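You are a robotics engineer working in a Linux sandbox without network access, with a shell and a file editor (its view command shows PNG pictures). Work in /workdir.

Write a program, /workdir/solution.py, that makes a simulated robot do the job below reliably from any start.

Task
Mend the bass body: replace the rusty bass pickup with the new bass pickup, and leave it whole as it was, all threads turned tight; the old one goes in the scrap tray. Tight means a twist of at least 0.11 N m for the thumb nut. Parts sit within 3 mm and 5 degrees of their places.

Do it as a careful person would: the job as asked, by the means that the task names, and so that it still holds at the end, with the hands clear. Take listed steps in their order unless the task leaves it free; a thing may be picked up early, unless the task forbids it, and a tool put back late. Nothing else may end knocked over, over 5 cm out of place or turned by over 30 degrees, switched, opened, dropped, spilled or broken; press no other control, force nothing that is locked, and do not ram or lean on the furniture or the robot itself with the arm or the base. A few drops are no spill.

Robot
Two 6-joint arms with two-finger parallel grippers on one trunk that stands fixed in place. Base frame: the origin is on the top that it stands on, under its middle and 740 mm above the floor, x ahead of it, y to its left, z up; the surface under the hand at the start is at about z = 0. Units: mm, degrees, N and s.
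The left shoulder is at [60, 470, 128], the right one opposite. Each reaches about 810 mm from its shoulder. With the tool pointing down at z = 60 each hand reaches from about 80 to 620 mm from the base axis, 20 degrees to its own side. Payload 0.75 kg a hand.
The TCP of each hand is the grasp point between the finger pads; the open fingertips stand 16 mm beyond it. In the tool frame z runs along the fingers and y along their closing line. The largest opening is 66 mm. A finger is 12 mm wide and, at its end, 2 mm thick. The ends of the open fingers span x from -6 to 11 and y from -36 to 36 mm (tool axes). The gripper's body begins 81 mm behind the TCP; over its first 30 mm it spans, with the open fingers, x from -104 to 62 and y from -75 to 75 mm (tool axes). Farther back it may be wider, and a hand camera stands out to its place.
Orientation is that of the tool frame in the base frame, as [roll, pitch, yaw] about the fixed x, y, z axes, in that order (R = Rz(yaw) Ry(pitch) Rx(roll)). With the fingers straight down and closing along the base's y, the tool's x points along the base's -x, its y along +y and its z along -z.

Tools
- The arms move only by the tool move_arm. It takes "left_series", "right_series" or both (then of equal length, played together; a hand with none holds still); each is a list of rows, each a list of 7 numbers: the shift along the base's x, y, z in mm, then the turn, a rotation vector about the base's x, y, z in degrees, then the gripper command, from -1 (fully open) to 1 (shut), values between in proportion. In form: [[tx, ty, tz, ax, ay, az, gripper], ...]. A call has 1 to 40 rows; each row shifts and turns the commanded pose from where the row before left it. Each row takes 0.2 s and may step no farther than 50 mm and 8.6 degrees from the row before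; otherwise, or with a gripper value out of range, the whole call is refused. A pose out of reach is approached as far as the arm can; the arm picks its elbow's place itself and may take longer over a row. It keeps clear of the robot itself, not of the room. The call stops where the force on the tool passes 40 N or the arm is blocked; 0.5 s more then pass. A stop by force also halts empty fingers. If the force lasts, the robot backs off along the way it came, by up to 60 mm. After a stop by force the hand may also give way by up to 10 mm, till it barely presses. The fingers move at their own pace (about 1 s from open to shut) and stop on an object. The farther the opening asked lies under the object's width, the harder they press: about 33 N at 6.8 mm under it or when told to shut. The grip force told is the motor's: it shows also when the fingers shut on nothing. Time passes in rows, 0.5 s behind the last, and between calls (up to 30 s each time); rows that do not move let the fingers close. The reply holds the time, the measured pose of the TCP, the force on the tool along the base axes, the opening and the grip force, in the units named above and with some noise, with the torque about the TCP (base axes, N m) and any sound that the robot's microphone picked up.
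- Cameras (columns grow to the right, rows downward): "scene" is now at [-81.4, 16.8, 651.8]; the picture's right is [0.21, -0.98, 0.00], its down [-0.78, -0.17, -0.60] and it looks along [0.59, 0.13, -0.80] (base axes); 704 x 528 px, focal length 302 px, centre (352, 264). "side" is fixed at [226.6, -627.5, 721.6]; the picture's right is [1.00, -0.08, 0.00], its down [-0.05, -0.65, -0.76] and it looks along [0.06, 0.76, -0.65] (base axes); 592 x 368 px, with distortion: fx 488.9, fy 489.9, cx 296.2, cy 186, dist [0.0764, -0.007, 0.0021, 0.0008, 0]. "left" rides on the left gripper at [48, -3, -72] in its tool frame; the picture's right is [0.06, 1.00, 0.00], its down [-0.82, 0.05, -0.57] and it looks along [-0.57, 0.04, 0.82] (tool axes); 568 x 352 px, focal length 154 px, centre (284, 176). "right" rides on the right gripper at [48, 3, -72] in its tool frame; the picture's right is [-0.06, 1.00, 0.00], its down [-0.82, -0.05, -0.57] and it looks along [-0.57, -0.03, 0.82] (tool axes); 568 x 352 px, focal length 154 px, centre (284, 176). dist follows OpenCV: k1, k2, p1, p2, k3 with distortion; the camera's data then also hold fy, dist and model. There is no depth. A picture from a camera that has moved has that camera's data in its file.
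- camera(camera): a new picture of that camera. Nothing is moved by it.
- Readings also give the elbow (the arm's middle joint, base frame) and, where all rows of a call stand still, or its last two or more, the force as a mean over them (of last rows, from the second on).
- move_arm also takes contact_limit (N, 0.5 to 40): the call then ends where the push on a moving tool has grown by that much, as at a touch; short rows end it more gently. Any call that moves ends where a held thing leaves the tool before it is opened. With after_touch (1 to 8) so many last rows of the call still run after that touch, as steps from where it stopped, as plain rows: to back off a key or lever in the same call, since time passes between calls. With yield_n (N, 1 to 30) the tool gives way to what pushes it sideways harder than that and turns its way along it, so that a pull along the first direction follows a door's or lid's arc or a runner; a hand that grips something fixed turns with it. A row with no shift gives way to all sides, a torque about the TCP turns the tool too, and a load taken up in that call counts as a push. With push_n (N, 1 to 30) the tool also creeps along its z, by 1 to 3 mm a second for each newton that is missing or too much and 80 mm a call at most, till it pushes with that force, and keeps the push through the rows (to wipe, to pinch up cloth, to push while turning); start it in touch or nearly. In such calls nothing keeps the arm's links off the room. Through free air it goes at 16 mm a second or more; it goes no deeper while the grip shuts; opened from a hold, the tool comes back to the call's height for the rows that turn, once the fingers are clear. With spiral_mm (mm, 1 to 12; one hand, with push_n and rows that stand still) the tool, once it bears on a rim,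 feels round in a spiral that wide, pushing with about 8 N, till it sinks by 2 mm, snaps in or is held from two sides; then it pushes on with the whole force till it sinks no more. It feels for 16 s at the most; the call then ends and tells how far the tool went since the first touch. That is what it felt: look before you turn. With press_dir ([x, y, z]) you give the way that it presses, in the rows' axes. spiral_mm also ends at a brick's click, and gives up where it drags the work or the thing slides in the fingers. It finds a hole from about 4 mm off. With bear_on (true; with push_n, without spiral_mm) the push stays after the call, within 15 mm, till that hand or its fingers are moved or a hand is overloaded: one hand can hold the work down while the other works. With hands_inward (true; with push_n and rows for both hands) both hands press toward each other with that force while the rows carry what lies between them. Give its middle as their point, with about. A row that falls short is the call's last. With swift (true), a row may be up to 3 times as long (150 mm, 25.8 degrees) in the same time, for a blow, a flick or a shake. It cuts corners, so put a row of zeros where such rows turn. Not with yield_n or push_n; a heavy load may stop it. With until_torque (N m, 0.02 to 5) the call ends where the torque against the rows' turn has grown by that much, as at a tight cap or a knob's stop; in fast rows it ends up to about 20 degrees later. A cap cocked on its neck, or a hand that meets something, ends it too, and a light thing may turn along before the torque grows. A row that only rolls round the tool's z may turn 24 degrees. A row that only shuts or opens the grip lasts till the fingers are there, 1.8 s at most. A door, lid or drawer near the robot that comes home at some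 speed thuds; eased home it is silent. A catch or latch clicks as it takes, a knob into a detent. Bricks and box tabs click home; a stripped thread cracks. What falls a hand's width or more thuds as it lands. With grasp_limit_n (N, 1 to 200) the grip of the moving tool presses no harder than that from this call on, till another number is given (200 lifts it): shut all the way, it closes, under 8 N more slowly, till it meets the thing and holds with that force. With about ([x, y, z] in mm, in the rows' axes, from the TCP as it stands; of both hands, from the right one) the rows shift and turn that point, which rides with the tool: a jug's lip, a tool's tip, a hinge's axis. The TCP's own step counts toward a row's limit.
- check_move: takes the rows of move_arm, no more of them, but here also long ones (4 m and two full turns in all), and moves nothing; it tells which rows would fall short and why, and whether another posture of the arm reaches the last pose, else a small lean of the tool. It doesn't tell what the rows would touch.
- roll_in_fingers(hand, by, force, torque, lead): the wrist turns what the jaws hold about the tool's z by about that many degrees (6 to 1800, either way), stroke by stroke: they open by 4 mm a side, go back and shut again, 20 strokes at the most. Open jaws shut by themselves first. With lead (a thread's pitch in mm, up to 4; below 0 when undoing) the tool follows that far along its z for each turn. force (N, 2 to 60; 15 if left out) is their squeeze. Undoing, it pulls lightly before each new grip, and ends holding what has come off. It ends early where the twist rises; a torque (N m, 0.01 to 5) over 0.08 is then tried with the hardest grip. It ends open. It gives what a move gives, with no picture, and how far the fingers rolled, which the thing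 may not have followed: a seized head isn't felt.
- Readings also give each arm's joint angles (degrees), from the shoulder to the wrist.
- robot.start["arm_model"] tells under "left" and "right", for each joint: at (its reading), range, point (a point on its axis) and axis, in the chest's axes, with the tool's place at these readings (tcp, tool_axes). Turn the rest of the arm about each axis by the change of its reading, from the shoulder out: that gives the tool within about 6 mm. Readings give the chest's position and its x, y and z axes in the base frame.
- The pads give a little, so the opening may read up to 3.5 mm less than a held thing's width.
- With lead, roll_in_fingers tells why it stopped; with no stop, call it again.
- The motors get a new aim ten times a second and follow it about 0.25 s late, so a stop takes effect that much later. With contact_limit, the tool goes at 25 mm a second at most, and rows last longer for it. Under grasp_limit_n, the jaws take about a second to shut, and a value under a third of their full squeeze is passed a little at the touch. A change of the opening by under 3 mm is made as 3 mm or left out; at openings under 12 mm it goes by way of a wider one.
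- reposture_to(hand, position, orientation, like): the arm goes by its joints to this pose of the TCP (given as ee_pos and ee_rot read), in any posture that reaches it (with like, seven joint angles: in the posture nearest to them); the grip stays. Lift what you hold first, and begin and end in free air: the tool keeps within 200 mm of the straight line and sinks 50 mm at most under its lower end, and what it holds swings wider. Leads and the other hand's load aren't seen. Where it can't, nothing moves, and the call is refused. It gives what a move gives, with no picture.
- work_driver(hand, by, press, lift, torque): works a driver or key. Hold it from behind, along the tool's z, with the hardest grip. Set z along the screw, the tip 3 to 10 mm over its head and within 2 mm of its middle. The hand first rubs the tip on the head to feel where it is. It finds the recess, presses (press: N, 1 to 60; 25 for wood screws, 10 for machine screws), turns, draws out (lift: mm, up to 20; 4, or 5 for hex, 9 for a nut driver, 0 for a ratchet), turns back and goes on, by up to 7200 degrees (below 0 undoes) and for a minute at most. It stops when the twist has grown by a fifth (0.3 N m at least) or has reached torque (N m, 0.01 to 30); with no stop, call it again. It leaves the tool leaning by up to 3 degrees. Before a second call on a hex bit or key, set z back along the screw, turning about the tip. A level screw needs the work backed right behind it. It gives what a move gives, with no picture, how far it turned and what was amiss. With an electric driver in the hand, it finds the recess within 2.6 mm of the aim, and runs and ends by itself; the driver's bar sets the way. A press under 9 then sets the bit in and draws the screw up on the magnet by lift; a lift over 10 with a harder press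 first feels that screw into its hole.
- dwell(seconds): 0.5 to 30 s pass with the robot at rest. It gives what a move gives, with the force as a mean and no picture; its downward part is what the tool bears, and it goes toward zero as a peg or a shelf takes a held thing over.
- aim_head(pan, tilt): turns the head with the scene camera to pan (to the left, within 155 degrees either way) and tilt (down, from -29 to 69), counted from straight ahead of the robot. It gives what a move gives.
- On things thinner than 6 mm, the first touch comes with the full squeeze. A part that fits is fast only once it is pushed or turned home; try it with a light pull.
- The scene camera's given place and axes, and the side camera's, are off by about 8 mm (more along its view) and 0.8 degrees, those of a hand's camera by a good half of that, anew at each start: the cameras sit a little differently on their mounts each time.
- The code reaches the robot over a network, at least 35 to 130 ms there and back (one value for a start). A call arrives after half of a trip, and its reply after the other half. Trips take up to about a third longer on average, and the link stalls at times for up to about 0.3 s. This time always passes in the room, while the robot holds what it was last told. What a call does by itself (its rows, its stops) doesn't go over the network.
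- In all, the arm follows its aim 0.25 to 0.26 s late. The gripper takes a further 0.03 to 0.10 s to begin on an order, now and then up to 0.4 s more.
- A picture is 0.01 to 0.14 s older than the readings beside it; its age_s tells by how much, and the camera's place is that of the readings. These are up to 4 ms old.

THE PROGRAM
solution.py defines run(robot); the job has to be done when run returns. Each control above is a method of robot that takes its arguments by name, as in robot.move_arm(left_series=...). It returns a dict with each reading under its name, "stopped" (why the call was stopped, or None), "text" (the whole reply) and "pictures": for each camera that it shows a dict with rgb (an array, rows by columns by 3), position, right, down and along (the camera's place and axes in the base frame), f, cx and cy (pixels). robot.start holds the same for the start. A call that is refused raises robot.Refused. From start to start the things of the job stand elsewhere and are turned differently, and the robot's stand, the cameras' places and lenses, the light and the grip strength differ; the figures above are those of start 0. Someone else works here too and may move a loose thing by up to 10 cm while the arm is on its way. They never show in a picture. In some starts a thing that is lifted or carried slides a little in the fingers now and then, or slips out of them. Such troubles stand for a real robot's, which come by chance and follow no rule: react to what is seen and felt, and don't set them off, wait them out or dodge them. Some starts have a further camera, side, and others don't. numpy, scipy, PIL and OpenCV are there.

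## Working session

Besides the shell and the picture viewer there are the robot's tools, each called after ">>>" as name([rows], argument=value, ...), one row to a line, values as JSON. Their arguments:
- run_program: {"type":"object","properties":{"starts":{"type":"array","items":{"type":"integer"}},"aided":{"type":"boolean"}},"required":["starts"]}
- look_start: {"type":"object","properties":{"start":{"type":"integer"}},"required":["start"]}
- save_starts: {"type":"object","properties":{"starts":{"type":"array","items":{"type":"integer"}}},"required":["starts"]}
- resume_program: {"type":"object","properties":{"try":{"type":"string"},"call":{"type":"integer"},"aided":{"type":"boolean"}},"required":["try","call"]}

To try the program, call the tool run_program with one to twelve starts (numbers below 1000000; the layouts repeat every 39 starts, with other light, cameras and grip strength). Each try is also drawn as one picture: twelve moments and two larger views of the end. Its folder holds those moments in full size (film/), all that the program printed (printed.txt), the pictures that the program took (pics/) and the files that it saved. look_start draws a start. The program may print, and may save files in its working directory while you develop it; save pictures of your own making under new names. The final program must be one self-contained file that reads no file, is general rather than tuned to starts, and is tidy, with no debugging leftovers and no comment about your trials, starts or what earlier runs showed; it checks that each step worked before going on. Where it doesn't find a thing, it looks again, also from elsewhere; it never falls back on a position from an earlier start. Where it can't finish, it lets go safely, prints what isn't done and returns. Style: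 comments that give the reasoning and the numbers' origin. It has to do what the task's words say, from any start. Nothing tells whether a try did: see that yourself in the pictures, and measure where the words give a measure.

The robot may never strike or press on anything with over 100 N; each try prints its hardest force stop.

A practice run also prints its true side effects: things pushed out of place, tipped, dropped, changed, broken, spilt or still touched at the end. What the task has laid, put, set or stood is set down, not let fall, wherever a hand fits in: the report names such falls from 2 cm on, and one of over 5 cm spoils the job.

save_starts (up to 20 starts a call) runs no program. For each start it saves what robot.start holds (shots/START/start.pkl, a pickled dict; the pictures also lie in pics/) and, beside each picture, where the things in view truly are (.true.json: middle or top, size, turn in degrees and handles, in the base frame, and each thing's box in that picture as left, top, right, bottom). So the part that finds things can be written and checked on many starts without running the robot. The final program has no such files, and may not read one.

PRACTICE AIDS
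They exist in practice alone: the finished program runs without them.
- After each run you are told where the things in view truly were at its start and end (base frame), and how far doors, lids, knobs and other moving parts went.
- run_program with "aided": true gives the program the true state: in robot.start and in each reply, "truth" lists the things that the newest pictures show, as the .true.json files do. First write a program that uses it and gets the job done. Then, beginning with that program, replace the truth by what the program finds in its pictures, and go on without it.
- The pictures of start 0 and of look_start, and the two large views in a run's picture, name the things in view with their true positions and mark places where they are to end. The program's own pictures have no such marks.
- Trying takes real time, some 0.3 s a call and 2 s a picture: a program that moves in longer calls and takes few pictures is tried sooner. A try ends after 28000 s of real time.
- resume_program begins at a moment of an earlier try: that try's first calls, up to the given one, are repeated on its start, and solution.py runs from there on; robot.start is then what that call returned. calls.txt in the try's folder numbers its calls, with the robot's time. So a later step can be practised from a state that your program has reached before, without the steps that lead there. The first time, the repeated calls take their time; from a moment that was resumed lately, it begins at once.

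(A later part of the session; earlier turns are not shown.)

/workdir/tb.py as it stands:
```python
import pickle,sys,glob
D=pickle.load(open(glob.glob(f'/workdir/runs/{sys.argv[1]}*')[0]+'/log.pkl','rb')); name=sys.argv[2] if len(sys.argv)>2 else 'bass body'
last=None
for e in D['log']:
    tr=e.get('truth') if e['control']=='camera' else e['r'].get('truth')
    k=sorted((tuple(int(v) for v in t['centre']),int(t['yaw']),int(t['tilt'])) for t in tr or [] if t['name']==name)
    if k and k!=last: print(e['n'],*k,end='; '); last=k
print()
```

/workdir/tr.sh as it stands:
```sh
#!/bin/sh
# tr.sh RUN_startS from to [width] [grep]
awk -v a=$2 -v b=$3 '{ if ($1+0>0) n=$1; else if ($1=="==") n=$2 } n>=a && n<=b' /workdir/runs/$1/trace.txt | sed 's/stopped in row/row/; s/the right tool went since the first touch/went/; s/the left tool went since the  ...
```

>>> run_program(starts=[26,27,28,29,30,31], aided=true)

```text
start 26: the program ran to its end; ended at 893 s after 514 calls; force stops 0; side effects: none; picture: runs/034_start26/film.png
truly, at the start (base frame, mm): bass pickguard middle [326.0, -40.0, 49.0], turned -90.0 degrees; bass pickup middle [335.0, -70.0, 42.0], turned -90.0 degrees; bass pickup middle [149.0, 323.0, 14.0], turned -111.0 degrees; thumb nut middle [403.0, 51.0, 48.0], turned -90.0 degrees; thumb nut middle [263.0, -107.0, 48.0], turned -90.0 degrees; volume knob middle [253.0, 43.0, 53.0], turned -90.0 degrees; rusty bass pickup middle [335.0, 10.0, 42.0], turned -90.0 degrees; scrap tray top [472.0, 292.0, 4.0], turned 48.0 degrees; bass body middle [336.0, -23.0, 27.0], turned -90.0 degrees; scrap tray middle [472.0, 292.0, 12.0], turned 48.0 degrees; bass body leaflet middle [627.0, -89.0, 139.0], turned -94.0 degrees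; string retainer middle [321.0, -275.0, 14.0], turned 180.0 degrees; bushing nut middle [275.0, -275.0, 20.0], turned -90.0 degrees; string nut middle [365.0, -305.0, 18.0], turned 0.0 degrees; bushing nut middle [225.0, -275.0, 20.0], turned -90.0 degrees; shipping label middle [280.0, 620.0, 75.0], turned -90.0 degrees
truly, at the end (base frame, mm): bass pickguard middle [324.0, -40.0, 49.0], turned -90.0 degrees; bass pickup middle [334.0, -70.0, 42.0], turned -90.0 degrees; bass pickup middle [333.0, 10.0, 42.0], turned -90.0 degrees; thumb nut middle [405.0, 107.0, 46.0], turned -158.0 degrees; thumb nut middle [357.0, -183.0, 37.0], turned 139.0 degrees; volume knob middle [273.0, 110.0, 50.0], turned -90.0 degrees; rusty bass pickup middle [479.0, 263.0, 28.0], turned -160.0 degrees; scrap tray top [473.0, 291.0, 4.0], turned 48.0 degrees; bushing nut middle [275.0, -275.0, 20.0], turned -90.0 degrees; bushing nut middle [225.0, -275.0, 20.0], turned -90.0 degrees; bushing nut middle [275.0, -330.0, 20.0], turned -90.0 degrees; bushing nut middle [225.0, -330.0, 20.0], turned -90.0 degrees; string retainer middle [321.0, -275.0, 14.0], turned 180.0 degrees; parts board middle [295.0, -305.0, 10.0], turned -90.0 degrees; truss rod cover middle [321.0, -329.0, 17.0], turned -90.0 degrees; string nut middle [365.0, -305.0, 18.0], turned 0.0 degrees
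[139] DROP thumb nut at 72 129 58
[140] the thumb nut slipped out of the fingers; trying again
[255] DROP thumb nut at -6 -98 65
[256] the thumb nut slipped out of the fingers; trying again
[318] the rusty pickup slipped out of the fingers; trying again
[346] DROP rusty pickup at 121 271 92
[347] the rusty pickup slipped out of the fingers; trying again
[429] DROP thumb nut at 2 -106 59
[430] the thumb nut slipped out of the fingers; trying again
[443] the thumb nut is no longer where it was seen; trying again
[451] the thumb nut is no longer where it was seen; trying again
[464] the thumb nut is no longer where it was seen; trying again
[510] Stopped: the thumb nut is nowhere to be seen. Not done: screw a thumb nut tight; screw a thumb nut tight; press the volume knob on

start 27: the program ran to its end; ended at 561 s after 323 calls; force stops 0; side effects: none; picture: runs/034_start27/film.png
truly, at the start (base frame, mm): bass pickguard middle [326.0, -40.0, 49.0], turned -90.0 degrees; bass pickup middle [335.0, -70.0, 42.0], turned -90.0 degrees; bass pickup middle [428.0, 362.0, 14.0], turned 92.0 degrees; thumb nut middle [403.0, 51.0, 48.0], turned -90.0 degrees; thumb nut middle [263.0, -107.0, 48.0], turned -90.0 degrees; volume knob middle [253.0, 43.0, 53.0], turned -90.0 degrees; rusty bass pickup middle [335.0, 10.0, 42.0], turned -90.0 degrees; scrap tray top [222.0, 245.0, 4.0], turned 82.0 degrees; bass body middle [336.0, -23.0, 27.0], turned -90.0 degrees; string retainer middle [321.0, -275.0, 14.0], turned 180.0 degrees; bushing nut middle [275.0, -275.0, 20.0], turned -90.0 degrees; scrap tray middle [222.0, 245.0, 12.0], turned 82.0 degrees; bushing nut middle [225.0, -275.0, 20.0], turned -90.0 degrees; bass body leaflet middle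 [638.0, -72.0, 139.0], turned -89.0 degrees; string nut middle [365.0, -305.0, 18.0], turned 0.0 degrees; parts board middle [295.0, -305.0, 10.0], turned -90.0 degrees
truly, at the end (base frame, mm): bass pickguard middle [326.0, -40.0, 49.0], turned -90.0 degrees; bass pickup middle [335.0, -70.0, 42.0], turned -90.0 degrees; bass pickup middle [428.0, 362.0, 14.0], turned 92.0 degrees; thumb nut middle [408.0, 105.0, 46.0], turned -112.0 degrees; thumb nut middle [271.0, -92.0, 51.0], turned -8.0 degrees; volume knob middle [276.0, 109.0, 50.0], turned -90.0 degrees; rusty bass pickup middle [335.0, 10.0, 42.0], turned -90.0 degrees; scrap tray top [222.0, 245.0, 4.0], turned 82.0 degrees; bushing nut middle [225.0, -275.0, 20.0], turned -90.0 degrees; bushing nut middle [275.0, -275.0, 20.0], turned -90.0 degrees; bushing nut middle [225.0, -330.0, 20.0], turned -90.0 degrees; bushing nut middle [275.0, -330.0, 20.0], turned -90.0 degrees; scrap tray middle [222.0, 245.0, 12.0], turned 82.0 degrees; string retainer middle [321.0, -275.0, 14.0], turned 180.0 degrees; parts board middle [295.0, -305.0, 10.0], turned -90.0 degrees; truss rod cover middle [321.0, -329.0, 17.0], turned -90.0 degrees
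[27] DROP volume knob at -73 99 68
[28] the volume knob slipped out of the fingers; trying again
[159] DROP thumb nut at 72 118 60
[160] the thumb nut slipped out of the fingers; trying again
[272] DROP thumb nut at -71 -73 61
[273] the thumb nut slipped out of the fingers; trying again
[319] Stopped: the thumb nut is nowhere to be seen. Not done: take a thumb nut off; lift the pickguard off; put the rusty pickup in the scrap tray; put the new pickup in; put the pickguard back; screw a thumb nut tight; screw a thumb nut tight; press the volume knob on

start 28: the program ran to its end; ended at 1359 s after 729 calls; force stops 0; side effects: none; picture: runs/034_start28/film.png
truly, at the start (base frame, mm): bass pickguard middle [326.0, -40.0, 49.0], turned -90.0 degrees; bass pickup middle [335.0, -70.0, 42.0], turned -90.0 degrees; bass pickup middle [430.0, 223.0, 14.0], turned -70.0 degrees; thumb nut middle [403.0, 51.0, 48.0], turned -90.0 degrees; thumb nut middle [263.0, -107.0, 48.0], turned -90.0 degrees; volume knob middle [253.0, 43.0, 53.0], turned -90.0 degrees; rusty bass pickup middle [335.0, 10.0, 42.0], turned -90.0 degrees; scrap tray top [279.0, 312.0, 4.0], turned -50.0 degrees; bass body middle [336.0, -23.0, 27.0], turned -90.0 degrees; scrap tray middle [279.0, 312.0, 12.0], turned -50.0 degrees; bass body leaflet middle [579.0, -128.0, 139.0], turned -93.0 degrees; string retainer middle [321.0, -275.0, 14.0], turned 180.0 degrees; bushing nut middle [275.0, -275.0, 20.0], turned -90.0 degrees; string nut middle [365.0, -305.0, 18.0], turned 0.0 degrees; bushing nut middle [225.0, -275.0, 20.0], turned -90.0 degrees; parts board middle [295.0, -305.0, 10.0], turned -90.0 degrees
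truly, at the end (base frame, mm): bass pickguard middle [325.0, -43.0, 49.0], turned -90.0 degrees; bass pickup middle [335.0, -73.0, 42.0], turned -90.0 degrees; bass pickup middle [335.0, 7.0, 42.0], turned -90.0 degrees; thumb nut middle [404.0, 103.0, 49.0], turned -90.0 degrees; thumb nut middle [263.0, -110.0, 48.0], turned -53.0 degrees; volume knob middle [277.0, 106.0, 50.0], turned -90.0 degrees; rusty bass pickup middle [273.0, 315.0, 18.0], turned -50.0 degrees; scrap tray top [279.0, 312.0, 4.0], turned -50.0 degrees; bushing nut middle [275.0, -275.0, 20.0], turned -90.0 degrees; bushing nut middle [225.0, -275.0, 20.0], turned -90.0 degrees; bushing nut middle [275.0, -330.0, 20.0], turned -90.0 degrees; bushing nut middle [225.0, -330.0, 20.0], turned -90.0 degrees; string retainer middle [321.0, -275.0, 14.0], turned 180.0 degrees; truss rod cover middle [321.0, -329.0, 17.0], turned -90.0 degrees; parts board middle [295.0, -305.0, 10.0], turned -90.0 degrees; scrap tray middle [279.0, 312.0, 12.0], turned -50.0 degrees
[323] DROP new pickup at 85 221 96
[324] the new pickup slipped out of the fingers; trying again
[482] thumb nut tightened with 0.27 N m
[495] DROP thumb nut at 67 81 60
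[496] the thumb nut slipped out of the fingers; trying again
[552] the thumb nut didn't go in; trying again
[576] the thumb nut didn't go in; trying again
[582] the thumb nut is no longer where it was seen; trying again
[626] the thumb nut didn't go in; trying again
[651] the thumb nut didn't go in; trying again
[687] the thumb nut is no longer where it was seen; trying again
[723] the thumb nut is no longer where it was seen; trying again
[725] Stopped: it went amiss eight times. Not done: screw a thumb nut tight; press the volume knob on

start 29: the program ran to its end; ended at 1309 s after 727 calls; force stops 0; side effects: none; picture: runs/034_start29/film.png
truly, at the start (base frame, mm): bass pickguard middle [326.0, -40.0, 49.0], turned -90.0 degrees; bass pickup middle [335.0, -70.0, 42.0], turned -90.0 degrees; bass pickup middle [291.0, 420.0, 14.0], turned -43.0 degrees; thumb nut middle [403.0, 51.0, 48.0], turned -90.0 degrees; thumb nut middle [263.0, -107.0, 48.0], turned -90.0 degrees; volume knob middle [253.0, 43.0, 53.0], turned -90.0 degrees; rusty bass pickup middle [335.0, 10.0, 42.0], turned -90.0 degrees; scrap tray top [308.0, 269.0, 4.0], turned -174.0 degrees; bass body middle [336.0, -23.0, 27.0], turned -90.0 degrees; bass body leaflet middle [593.0, -12.0, 139.0], turned -92.0 degrees; scrap tray middle [308.0, 269.0, 12.0], turned -174.0 degrees; string retainer middle [321.0, -275.0, 14.0], turned 180.0 degrees; bushing nut middle [275.0, -275.0, 20.0], turned -90.0 degrees; bushing nut middle [225.0, -275.0, 20.0], turned -90.0 degrees; string nut middle [365.0, -305.0, 18.0], turned 0.0 degrees; shipping label middle [280.0, 620.0, 75.0], turned -90.0 degrees
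truly, at the end (base frame, mm): bass pickguard middle [317.0, -52.0, 49.0], turned -88.0 degrees; bass pickup middle [328.0, -82.0, 42.0], turned -88.0 degrees; bass pickup middle [325.0, -2.0, 42.0], turned -88.0 degrees; thumb nut middle [394.0, 99.0, 46.0], turned 115.0 degrees; thumb nut middle [257.0, -121.0, 48.0], turned -129.0 degrees; volume knob middle [250.0, 100.0, 50.0], turned -84.0 degrees; rusty bass pickup middle [303.0, 277.0, 18.0], turned -174.0 degrees; scrap tray top [308.0, 269.0, 4.0], turned -174.0 degrees; bushing nut middle [275.0, -275.0, 20.0], turned -90.0 degrees; bushing nut middle [225.0, -275.0, 20.0], turned -90.0 degrees; bushing nut middle [275.0, -330.0, 20.0], turned -90.0 degrees; bushing nut middle [225.0, -330.0, 20.0], turned -90.0 degrees; string retainer middle [321.0, -275.0, 14.0], turned 180.0 degrees; scrap tray middle [308.0, 269.0, 12.0], turned -174.0 degrees; truss rod cover middle [321.0, -329.0, 17.0], turned -90.0 degrees; parts board middle [295.0, -305.0, 10.0], turned -90.0 degrees
[139] DROP thumb nut at 72 89 60
[140] the thumb nut slipped out of the fingers; trying again
[254] DROP thumb nut at -71 -76 62
[255] the thumb nut slipped out of the fingers; trying again
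[341] DROP new pickup at -3 131 90
[342] the new pickup slipped out of the fingers; trying again
[501] thumb nut tightened with 0.24 N m
[518] DROP thumb nut at 70 101 66
[519] the thumb nut slipped out of the fingers; trying again
[548] the thumb nut didn't go in; trying again
[574] the thumb nut didn't go in; trying again
[598] the thumb nut didn't go in; trying again
[626] the thumb nut didn't go in; trying again
[656] the thumb nut didn't go in; trying again
[685] the thumb nut didn't go in; trying again
[714] the thumb nut didn't go in; trying again
[715] Stopped: it went amiss eight times. Not done: screw a thumb nut tight; press the volume knob on

start 30: the program ran to its end; ended at 757 s after 416 calls; force stops 6, the hardest at 63 N; side effects: none; picture: runs/034_start30/film.png
truly, at the start (base frame, mm): bass pickguard middle [326.0, -40.0, 49.0], turned -90.0 degrees; bass pickup middle [335.0, -70.0, 42.0], turned -90.0 degrees; bass pickup middle [323.0, 487.0, 14.0], turned -129.0 degrees; thumb nut middle [403.0, 51.0, 48.0], turned -90.0 degrees; thumb nut middle [263.0, -107.0, 48.0], turned -90.0 degrees; volume knob middle [253.0, 43.0, 53.0], turned -90.0 degrees; rusty bass pickup middle [335.0, 10.0, 42.0], turned -90.0 degrees; scrap tray top [403.0, 273.0, 4.0], turned -49.0 degrees; bass body middle [336.0, -23.0, 27.0], turned -90.0 degrees; scrap tray middle [403.0, 273.0, 12.0], turned -49.0 degrees; bass body leaflet middle [601.0, -101.0, 139.0], turned -99.0 degrees; string retainer middle [321.0, -275.0, 14.0], turned 180.0 degrees; bushing nut middle [275.0, -275.0, 20.0], turned -90.0 degrees; bushing nut middle [225.0, -275.0, 20.0], turned -90.0 degrees; string nut middle [365.0, -305.0, 18.0], turned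 0.0 degrees; parts board middle [295.0, -305.0, 10.0], turned -90.0 degrees
truly, at the end (base frame, mm): bass pickguard middle [77.0, -255.0, 9.0], turned -90.0 degrees; bass pickup middle [334.0, -70.0, 42.0], turned -90.0 degrees; bass pickup middle [254.0, 533.0, 14.0], turned -125.0 degrees; thumb nut middle [406.0, 109.0, 46.0], turned -130.0 degrees; thumb nut middle [424.0, -167.0, 46.0], turned 68.0 degrees; volume knob middle [272.0, 108.0, 50.0], turned -90.0 degrees; rusty bass pickup middle [398.0, 251.0, 28.0], turned -24.0 degrees; scrap tray top [404.0, 272.0, 4.0], turned -49.0 degrees; bushing nut middle [275.0, -275.0, 20.0], turned -90.0 degrees; bushing nut middle [225.0, -275.0, 20.0], turned -90.0 degrees; bushing nut middle [275.0, -330.0, 20.0], turned -90.0 degrees; bushing nut middle [225.0, -330.0, 20.0], turned -90.0 degrees; string retainer middle [321.0, -275.0, 14.0], turned 180.0 degrees; parts board middle [295.0, -305.0, 10.0], turned -90.0 degrees; truss rod cover middle [321.0, -329.0, 17.0], turned -90.0 degrees; string nut middle [365.0, -305.0, 18.0], turned 0.0 degrees
[139] DROP thumb nut at 71 124 60
[140] the thumb nut slipped out of the fingers; trying again
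[256] DROP thumb nut at 56 -123 63
[257] the thumb nut slipped out of the fingers; trying again
[293] DROP pickguard at -210 -112 87
[294] the pickguard slipped out of the fingers; trying again
[326] DROP rusty pickup at 50 246 87
[327] the rusty pickup slipped out of the fingers; trying again
[344] the new pickup is no longer where it was seen; trying again
[374] DROP new pickup at -88 557 59
[375] the new pickup slipped out of the fingers; trying again
[380] the left arm stopped in row 8 (left hand): the force on the tool passed its limit at 44 N (the readings are from after the stop); the commanded pose is now the measured one; trying again
[385] the left arm stopped in row 6 (left hand): the force on the tool passed its limit at 63 N (the readings are from after the stop); the commanded pose is now the measured one; trying again
[390] the left arm stopped in row 6 (left hand): the force on the tool passed its limit at 57 N (the readings are from after the stop); the commanded pose is now the measured one; trying again
[395] the left arm stopped in row 6 (left hand): the force on the tool passed its limit at 46 N (the readings are from after the stop); the commanded pose is now the measured one; trying again
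[400] the left arm stopped in row 6 (left hand): the force on the tool passed its limit at 46 N (the readings are from after the stop); the commanded pose is now the measured one; trying again
[405] the left arm stopped in row 6 (left hand): the force on the tool passed its limit at 56 N (the readings are from after the stop); the commanded pose is now the measured one; trying again
[407] Stopped: it went amiss eight times. Not done: put the new pickup in; put the pickguard back; screw a thumb nut tight; screw a thumb nut tight; press the volume knob on

start 31: the program ran to its end; ended at 805 s after 414 calls; force stops 0; side effects: none; picture: runs/034_start31/film.png
truly, at the start (base frame, mm): bass pickguard middle [326.0, -40.0, 49.0], turned -90.0 degrees; bass pickup middle [335.0, -70.0, 42.0], turned -90.0 degrees; bass pickup middle [409.0, 309.0, 14.0], turned -119.0 degrees; thumb nut middle [403.0, 51.0, 48.0], turned -90.0 degrees; thumb nut middle [263.0, -107.0, 48.0], turned -90.0 degrees; volume knob middle [253.0, 43.0, 53.0], turned -90.0 degrees; rusty bass pickup middle [335.0, 10.0, 42.0], turned -90.0 degrees; scrap tray top [177.0, 236.0, 4.0], turned -90.0 degrees; bass body middle [336.0, -23.0, 27.0], turned -90.0 degrees; string retainer middle [321.0, -275.0, 14.0], turned 180.0 degrees; bushing nut middle [275.0, -275.0, 20.0], turned -90.0 degrees; scrap tray middle [177.0, 236.0, 12.0], turned -90.0 degrees; bushing nut middle [225.0, -275.0, 20.0], turned -90.0 degrees; string nut middle [365.0, -305.0, 18.0], turned 0.0 degrees; parts board middle [295.0, -305.0, 10.0], turned -90.0 degrees; bass body leaflet middle [603.0, 14.0, 139.0], turned -84.0 degrees
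truly, at the end (base frame, mm): bass pickguard middle [155.0, -59.0, 33.0], turned -90.0 degrees; bass pickup middle [334.0, -70.0, 42.0], turned -89.0 degrees; bass pickup middle [332.0, 11.0, 42.0], turned -89.0 degrees; thumb nut middle [403.0, 108.0, 46.0], turned -124.0 degrees; thumb nut middle [426.0, -167.0, 46.0], turned 117.0 degrees; volume knob middle [273.0, 109.0, 50.0], turned -89.0 degrees; rusty bass pickup middle [175.0, 242.0, 18.0], turned -91.0 degrees; scrap tray top [177.0, 236.0, 4.0], turned -90.0 degrees; bushing nut middle [275.0, -275.0, 20.0], turned -90.0 degrees; bushing nut middle [275.0, -330.0, 20.0], turned -90.0 degrees; bushing nut middle [225.0, -275.0, 20.0], turned -90.0 degrees; bushing nut middle [225.0, -330.0, 20.0], turned -90.0 degrees; truss rod cover middle [321.0, -329.0, 17.0], turned -90.0 degrees; string retainer middle [321.0, -275.0, 14.0], turned 180.0 degrees; parts board middle [295.0, -305.0, 10.0], turned -90.0 degrees; string nut middle [365.0, -305.0, 18.0], turned 0.0 degrees
[131] DROP thumb nut at 70 120 60
[132] the thumb nut slipped out of the fingers; trying again
[266] DROP pickguard at -249 -143 86
[267] the pickguard slipped out of the fingers; trying again
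[297] DROP rusty pickup at -0 40 69
[298] the rusty pickup slipped out of the fingers; trying again
[334] the new pickup is no longer where it was seen; trying again
[368] DROP pickguard at -121 -5 87
[369] the pickguard slipped out of the fingers; trying again
[410] Stopped: the pickguard is nowhere to be seen. Not done: put the pickguard back; screw a thumb nut tight; screw a thumb nut tight; press the volume knob on
```

```bash
cd /workdir; ./tr.sh 034_start30 340 386 150; python3 tb.py 034_start30 "bass pickup" | sed 's/((33[0-9], -[67][0-9], 42), -[89][0-9], 0)//g' | cut -c1-700
```

```text
340   cand new pickup [321 491 0 142]
341 L travel.go [-11.7 519.2 85.4|1.4 0.3 0.3] F[-3 0 -1] g48.9 
342   look [] UNSURE
342   cand new pickup [327 484 0 142]
342   refit new pickup [0.6 0.4 0.1 0.6 0.3 -1.7] 112/121 
343 L take.go [-12.8 514.9 38.0|0.2 -0.7 -39.2] F[0 -0 0] g48.9 
344   look [] UNSURE
344   refit new pickup [] 5/121 FAILED
!! the new pickup is no longer where it was seen; trying again
345 L back_off.jaws [-13.3 514.8 37.8|0.3 -0.7 -39.2] F[-0 0 1] g59.1 
346 L rise_to.go [-13.3 514.2 87.7|0.2 -0.8 -39.1] F[-0 0 -3] g59.1 
347 L travel.go [2.5 516.6 93.3|0.6 0.0 0.2] F[-2 -1 -1] g48.9 
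348   look [] UNSURE
348   cand new pickup
348   refit new pickup [] 3/119 FAILED
349 L travel.go [24.2 22.8 148.8|-2.0 3.3 0.0] F[-4 7 -2] g48.9 
350 R places_to_look.overview *[-248.3 -208.7 88.8|0.0 -0.6 -0.4] F[0 1 -1] g11.1 
351   cand new pickup
352 L travel.go [-89.5 316.2 176.2|-0.4 0.6 0.0] F[2 -3 2] g48.9 
353 R places_to_look.overview *[-248.3 -208.6 88.8|0.0 -0.6 -0.4] F[1 -0 -0] g11.1 
354   cand new pickup [236 520 0 142]
355 L travel.go [-90.1 548.8 94.8|-0.6 -0.2 0.2] F[0 1 1] g48.9 
356   look [] UNSURE
356   cand new pickup [244 513 0 142]
356   refit new pickup [-0.4 1.0 -0.6 0.8 0.2 -2.3] 112/122 
356   refit new pickup [] 2/95 FAILED
357 L take.go [-100.6 543.6 34.2|1.3 -0.6 -39.9] F[0 1 2] g48.9 
358   look [] UNSURE
358   refit new pickup [-0.2 -0.7 1.5 -1.4 -0.3 0.0] 113/121 
359 L take.go [-101.6 545.3 19.6|0.5 0.5 -37.2] F[-9 -3 14] M0.29 g47.5 
360   look [] UNSURE
360   refit new pickup [-0.3 0.1 0.4 -0.4 0.4 0.1] 110/121 
361 L take.settle [-101.8 544.6 15.9|-0.4 0.9 -38.6] F[-6 -2 7] M0.29 g48.1 
362 L take.settle [-101.7 544.8 15.9|-0.5 1.0 -38.6] F[-10 -1 1] M0.43 g47.8 
363 L take.settle [-102.0 544.6 15.3|0.9 1.1 -38.0] F[-18 -3 12] M0.65 g47.2 
364 L take.settle [-99.7 542.6 15.9|0.5 1.3 -39.4] F[-12 -4 -1] M0.43 g47.5 
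365 L take.settle [-99.1 542.5 16.0|0.5 1.5 -39.6] F[-16 -10 2] M0.55 g46.7 
366 L take.settle [-97.4 543.4 17.1|0.4 1.5 -40.2] F[-14 -7 0] M0.56 g47.0 
367 L take.settle [-97.1 543.7 17.2|0.3 1.4 -40.2] F[-13 -8 -0] M0.47 g47.0 
368 L take.settle [-97.1 544.2 17.3|0.4 1.2 -40.1] F[-10 -9 -3] M0.35 g47.0 
369 L take.settle [-96.9 544.4 17.4|0.4 1.2 -40.1] F[-10 -8 -1] M0.37 g47.0 
370 L take.settle [-96.3 544.9 17.3|0.2 1.1 -40.0] F[-8 -9 1] M0.32 g47.0 
371 L take.settle [-96.4 545.3 17.4|0.2 1.0 -40.0] F[-7 -9 -2] M0.32 g47.0 
372 L take.settle [-96.5 545.3 17.4|0.3 0.9 -40.0] F[-8 -9 -3] M0.26 g47.2 
373 L take.jaws [-93.2 551.2 19.1|-0.4 0.2 -41.4] F[-1 -0 -0] g33.2 
!! DROP new pickup at -88 557 59
375 L rise_to.go *[-88.1 556.9 59.5|-0.7 0.1 -40.2] F[0 0 -1] g0.0 
!! the new pickup slipped out of the fingers; trying again
376 L back_off.jaws [-88.5 557.5 77.6|-1.4 -0.8 -41.9] F[0 0 -1] g32.1 
377 L rise_to.go [-86.7 558.4 88.3|-2.3 -1.0 -41.9] F[0 -1 -3] g32.1 
378 L travel.go [-72.6 555.7 92.9|-0.5 0.8 -0.5] F[-2 -0 -1] g48.9 
379   look [] UNSURE
379   cand new pickup [260 531 0 142]
379   refit new pickup [-0.9 -0.5 -0.3 0.7 0.2 1.9] 98/123 
379   refit new pickup [6.4 4.7 -0.3 0.7 0.1 4.7] 98/123 
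380 L take.go [-75.0 554.6 62.1|-0.5 0.5 -23.9] F[2 -2 1] M-0.1 g48.9 stops so far: 1, the hardest at 44 N | row 8: the force on the tool passed its l
!! the left arm row 8: the force on the tool passed its limit at 44 N (the readings are from after the stop); the commanded pose is now the measured o
381 L back_off.jaws [-78.0 550.8 62.3|0.4 1.0 -22.4] F[-5 -8 4] M0.15 g57.0 stops so far: 1, the hardest at 44 N
382 L rise_to.go [-79.4 553.4 87.5|0.5 0.4 -21.1] F[-1 -0 -3] g58.6 stops so far: 1, the hardest at 44 N
383 L travel.go [-67.6 561.5 91.3|0.2 0.5 -0.3] F[-2 -1 -0] g48.6 stops so far: 1, the hardest at 44 N
384   look [] UNSURE
384   cand new pickup [258 530 0 142]
384   refit new pickup [0.2 0.2 -0.4 0.0 0.6 1.9] 97/119 
384   refit new pickup [-0.5 -0.4 -0.1 -0.6 0.4 0.1] 112/134 
385 L take.go [-71.1 563.5 76.2|-0.9 0.2 -15.8] F[-9 -4 26] M0.2 g47.2 stops so far: 2, the hardest at 63 N | row 6: the force on the tool passed its 
!! the left arm row 6: the force on the tool passed its limit at 63 N (the readings are from after the stop); the commanded pose is now the measured o
386 L back_off.jaws [-71.0 561.4 76.3|-0.5 -0.3 -14.5] F[-2 -2 2] g57.2 stops so far: 2, the hardest at 63 N
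1 ((323, 487, 14), -129, 0) ; 108 ((323, 487, 14), -129, 0) ; 199 ((323, 487, 14), -129, 0) ; 292 ((323, 487, 14), -129, 0) ; 343 ((239, 517, 14), -129, 0) ; 373 ((243, 523, 14), -131, 0) ; 375 ((254, 533, 14), -125, 0) ; 
```

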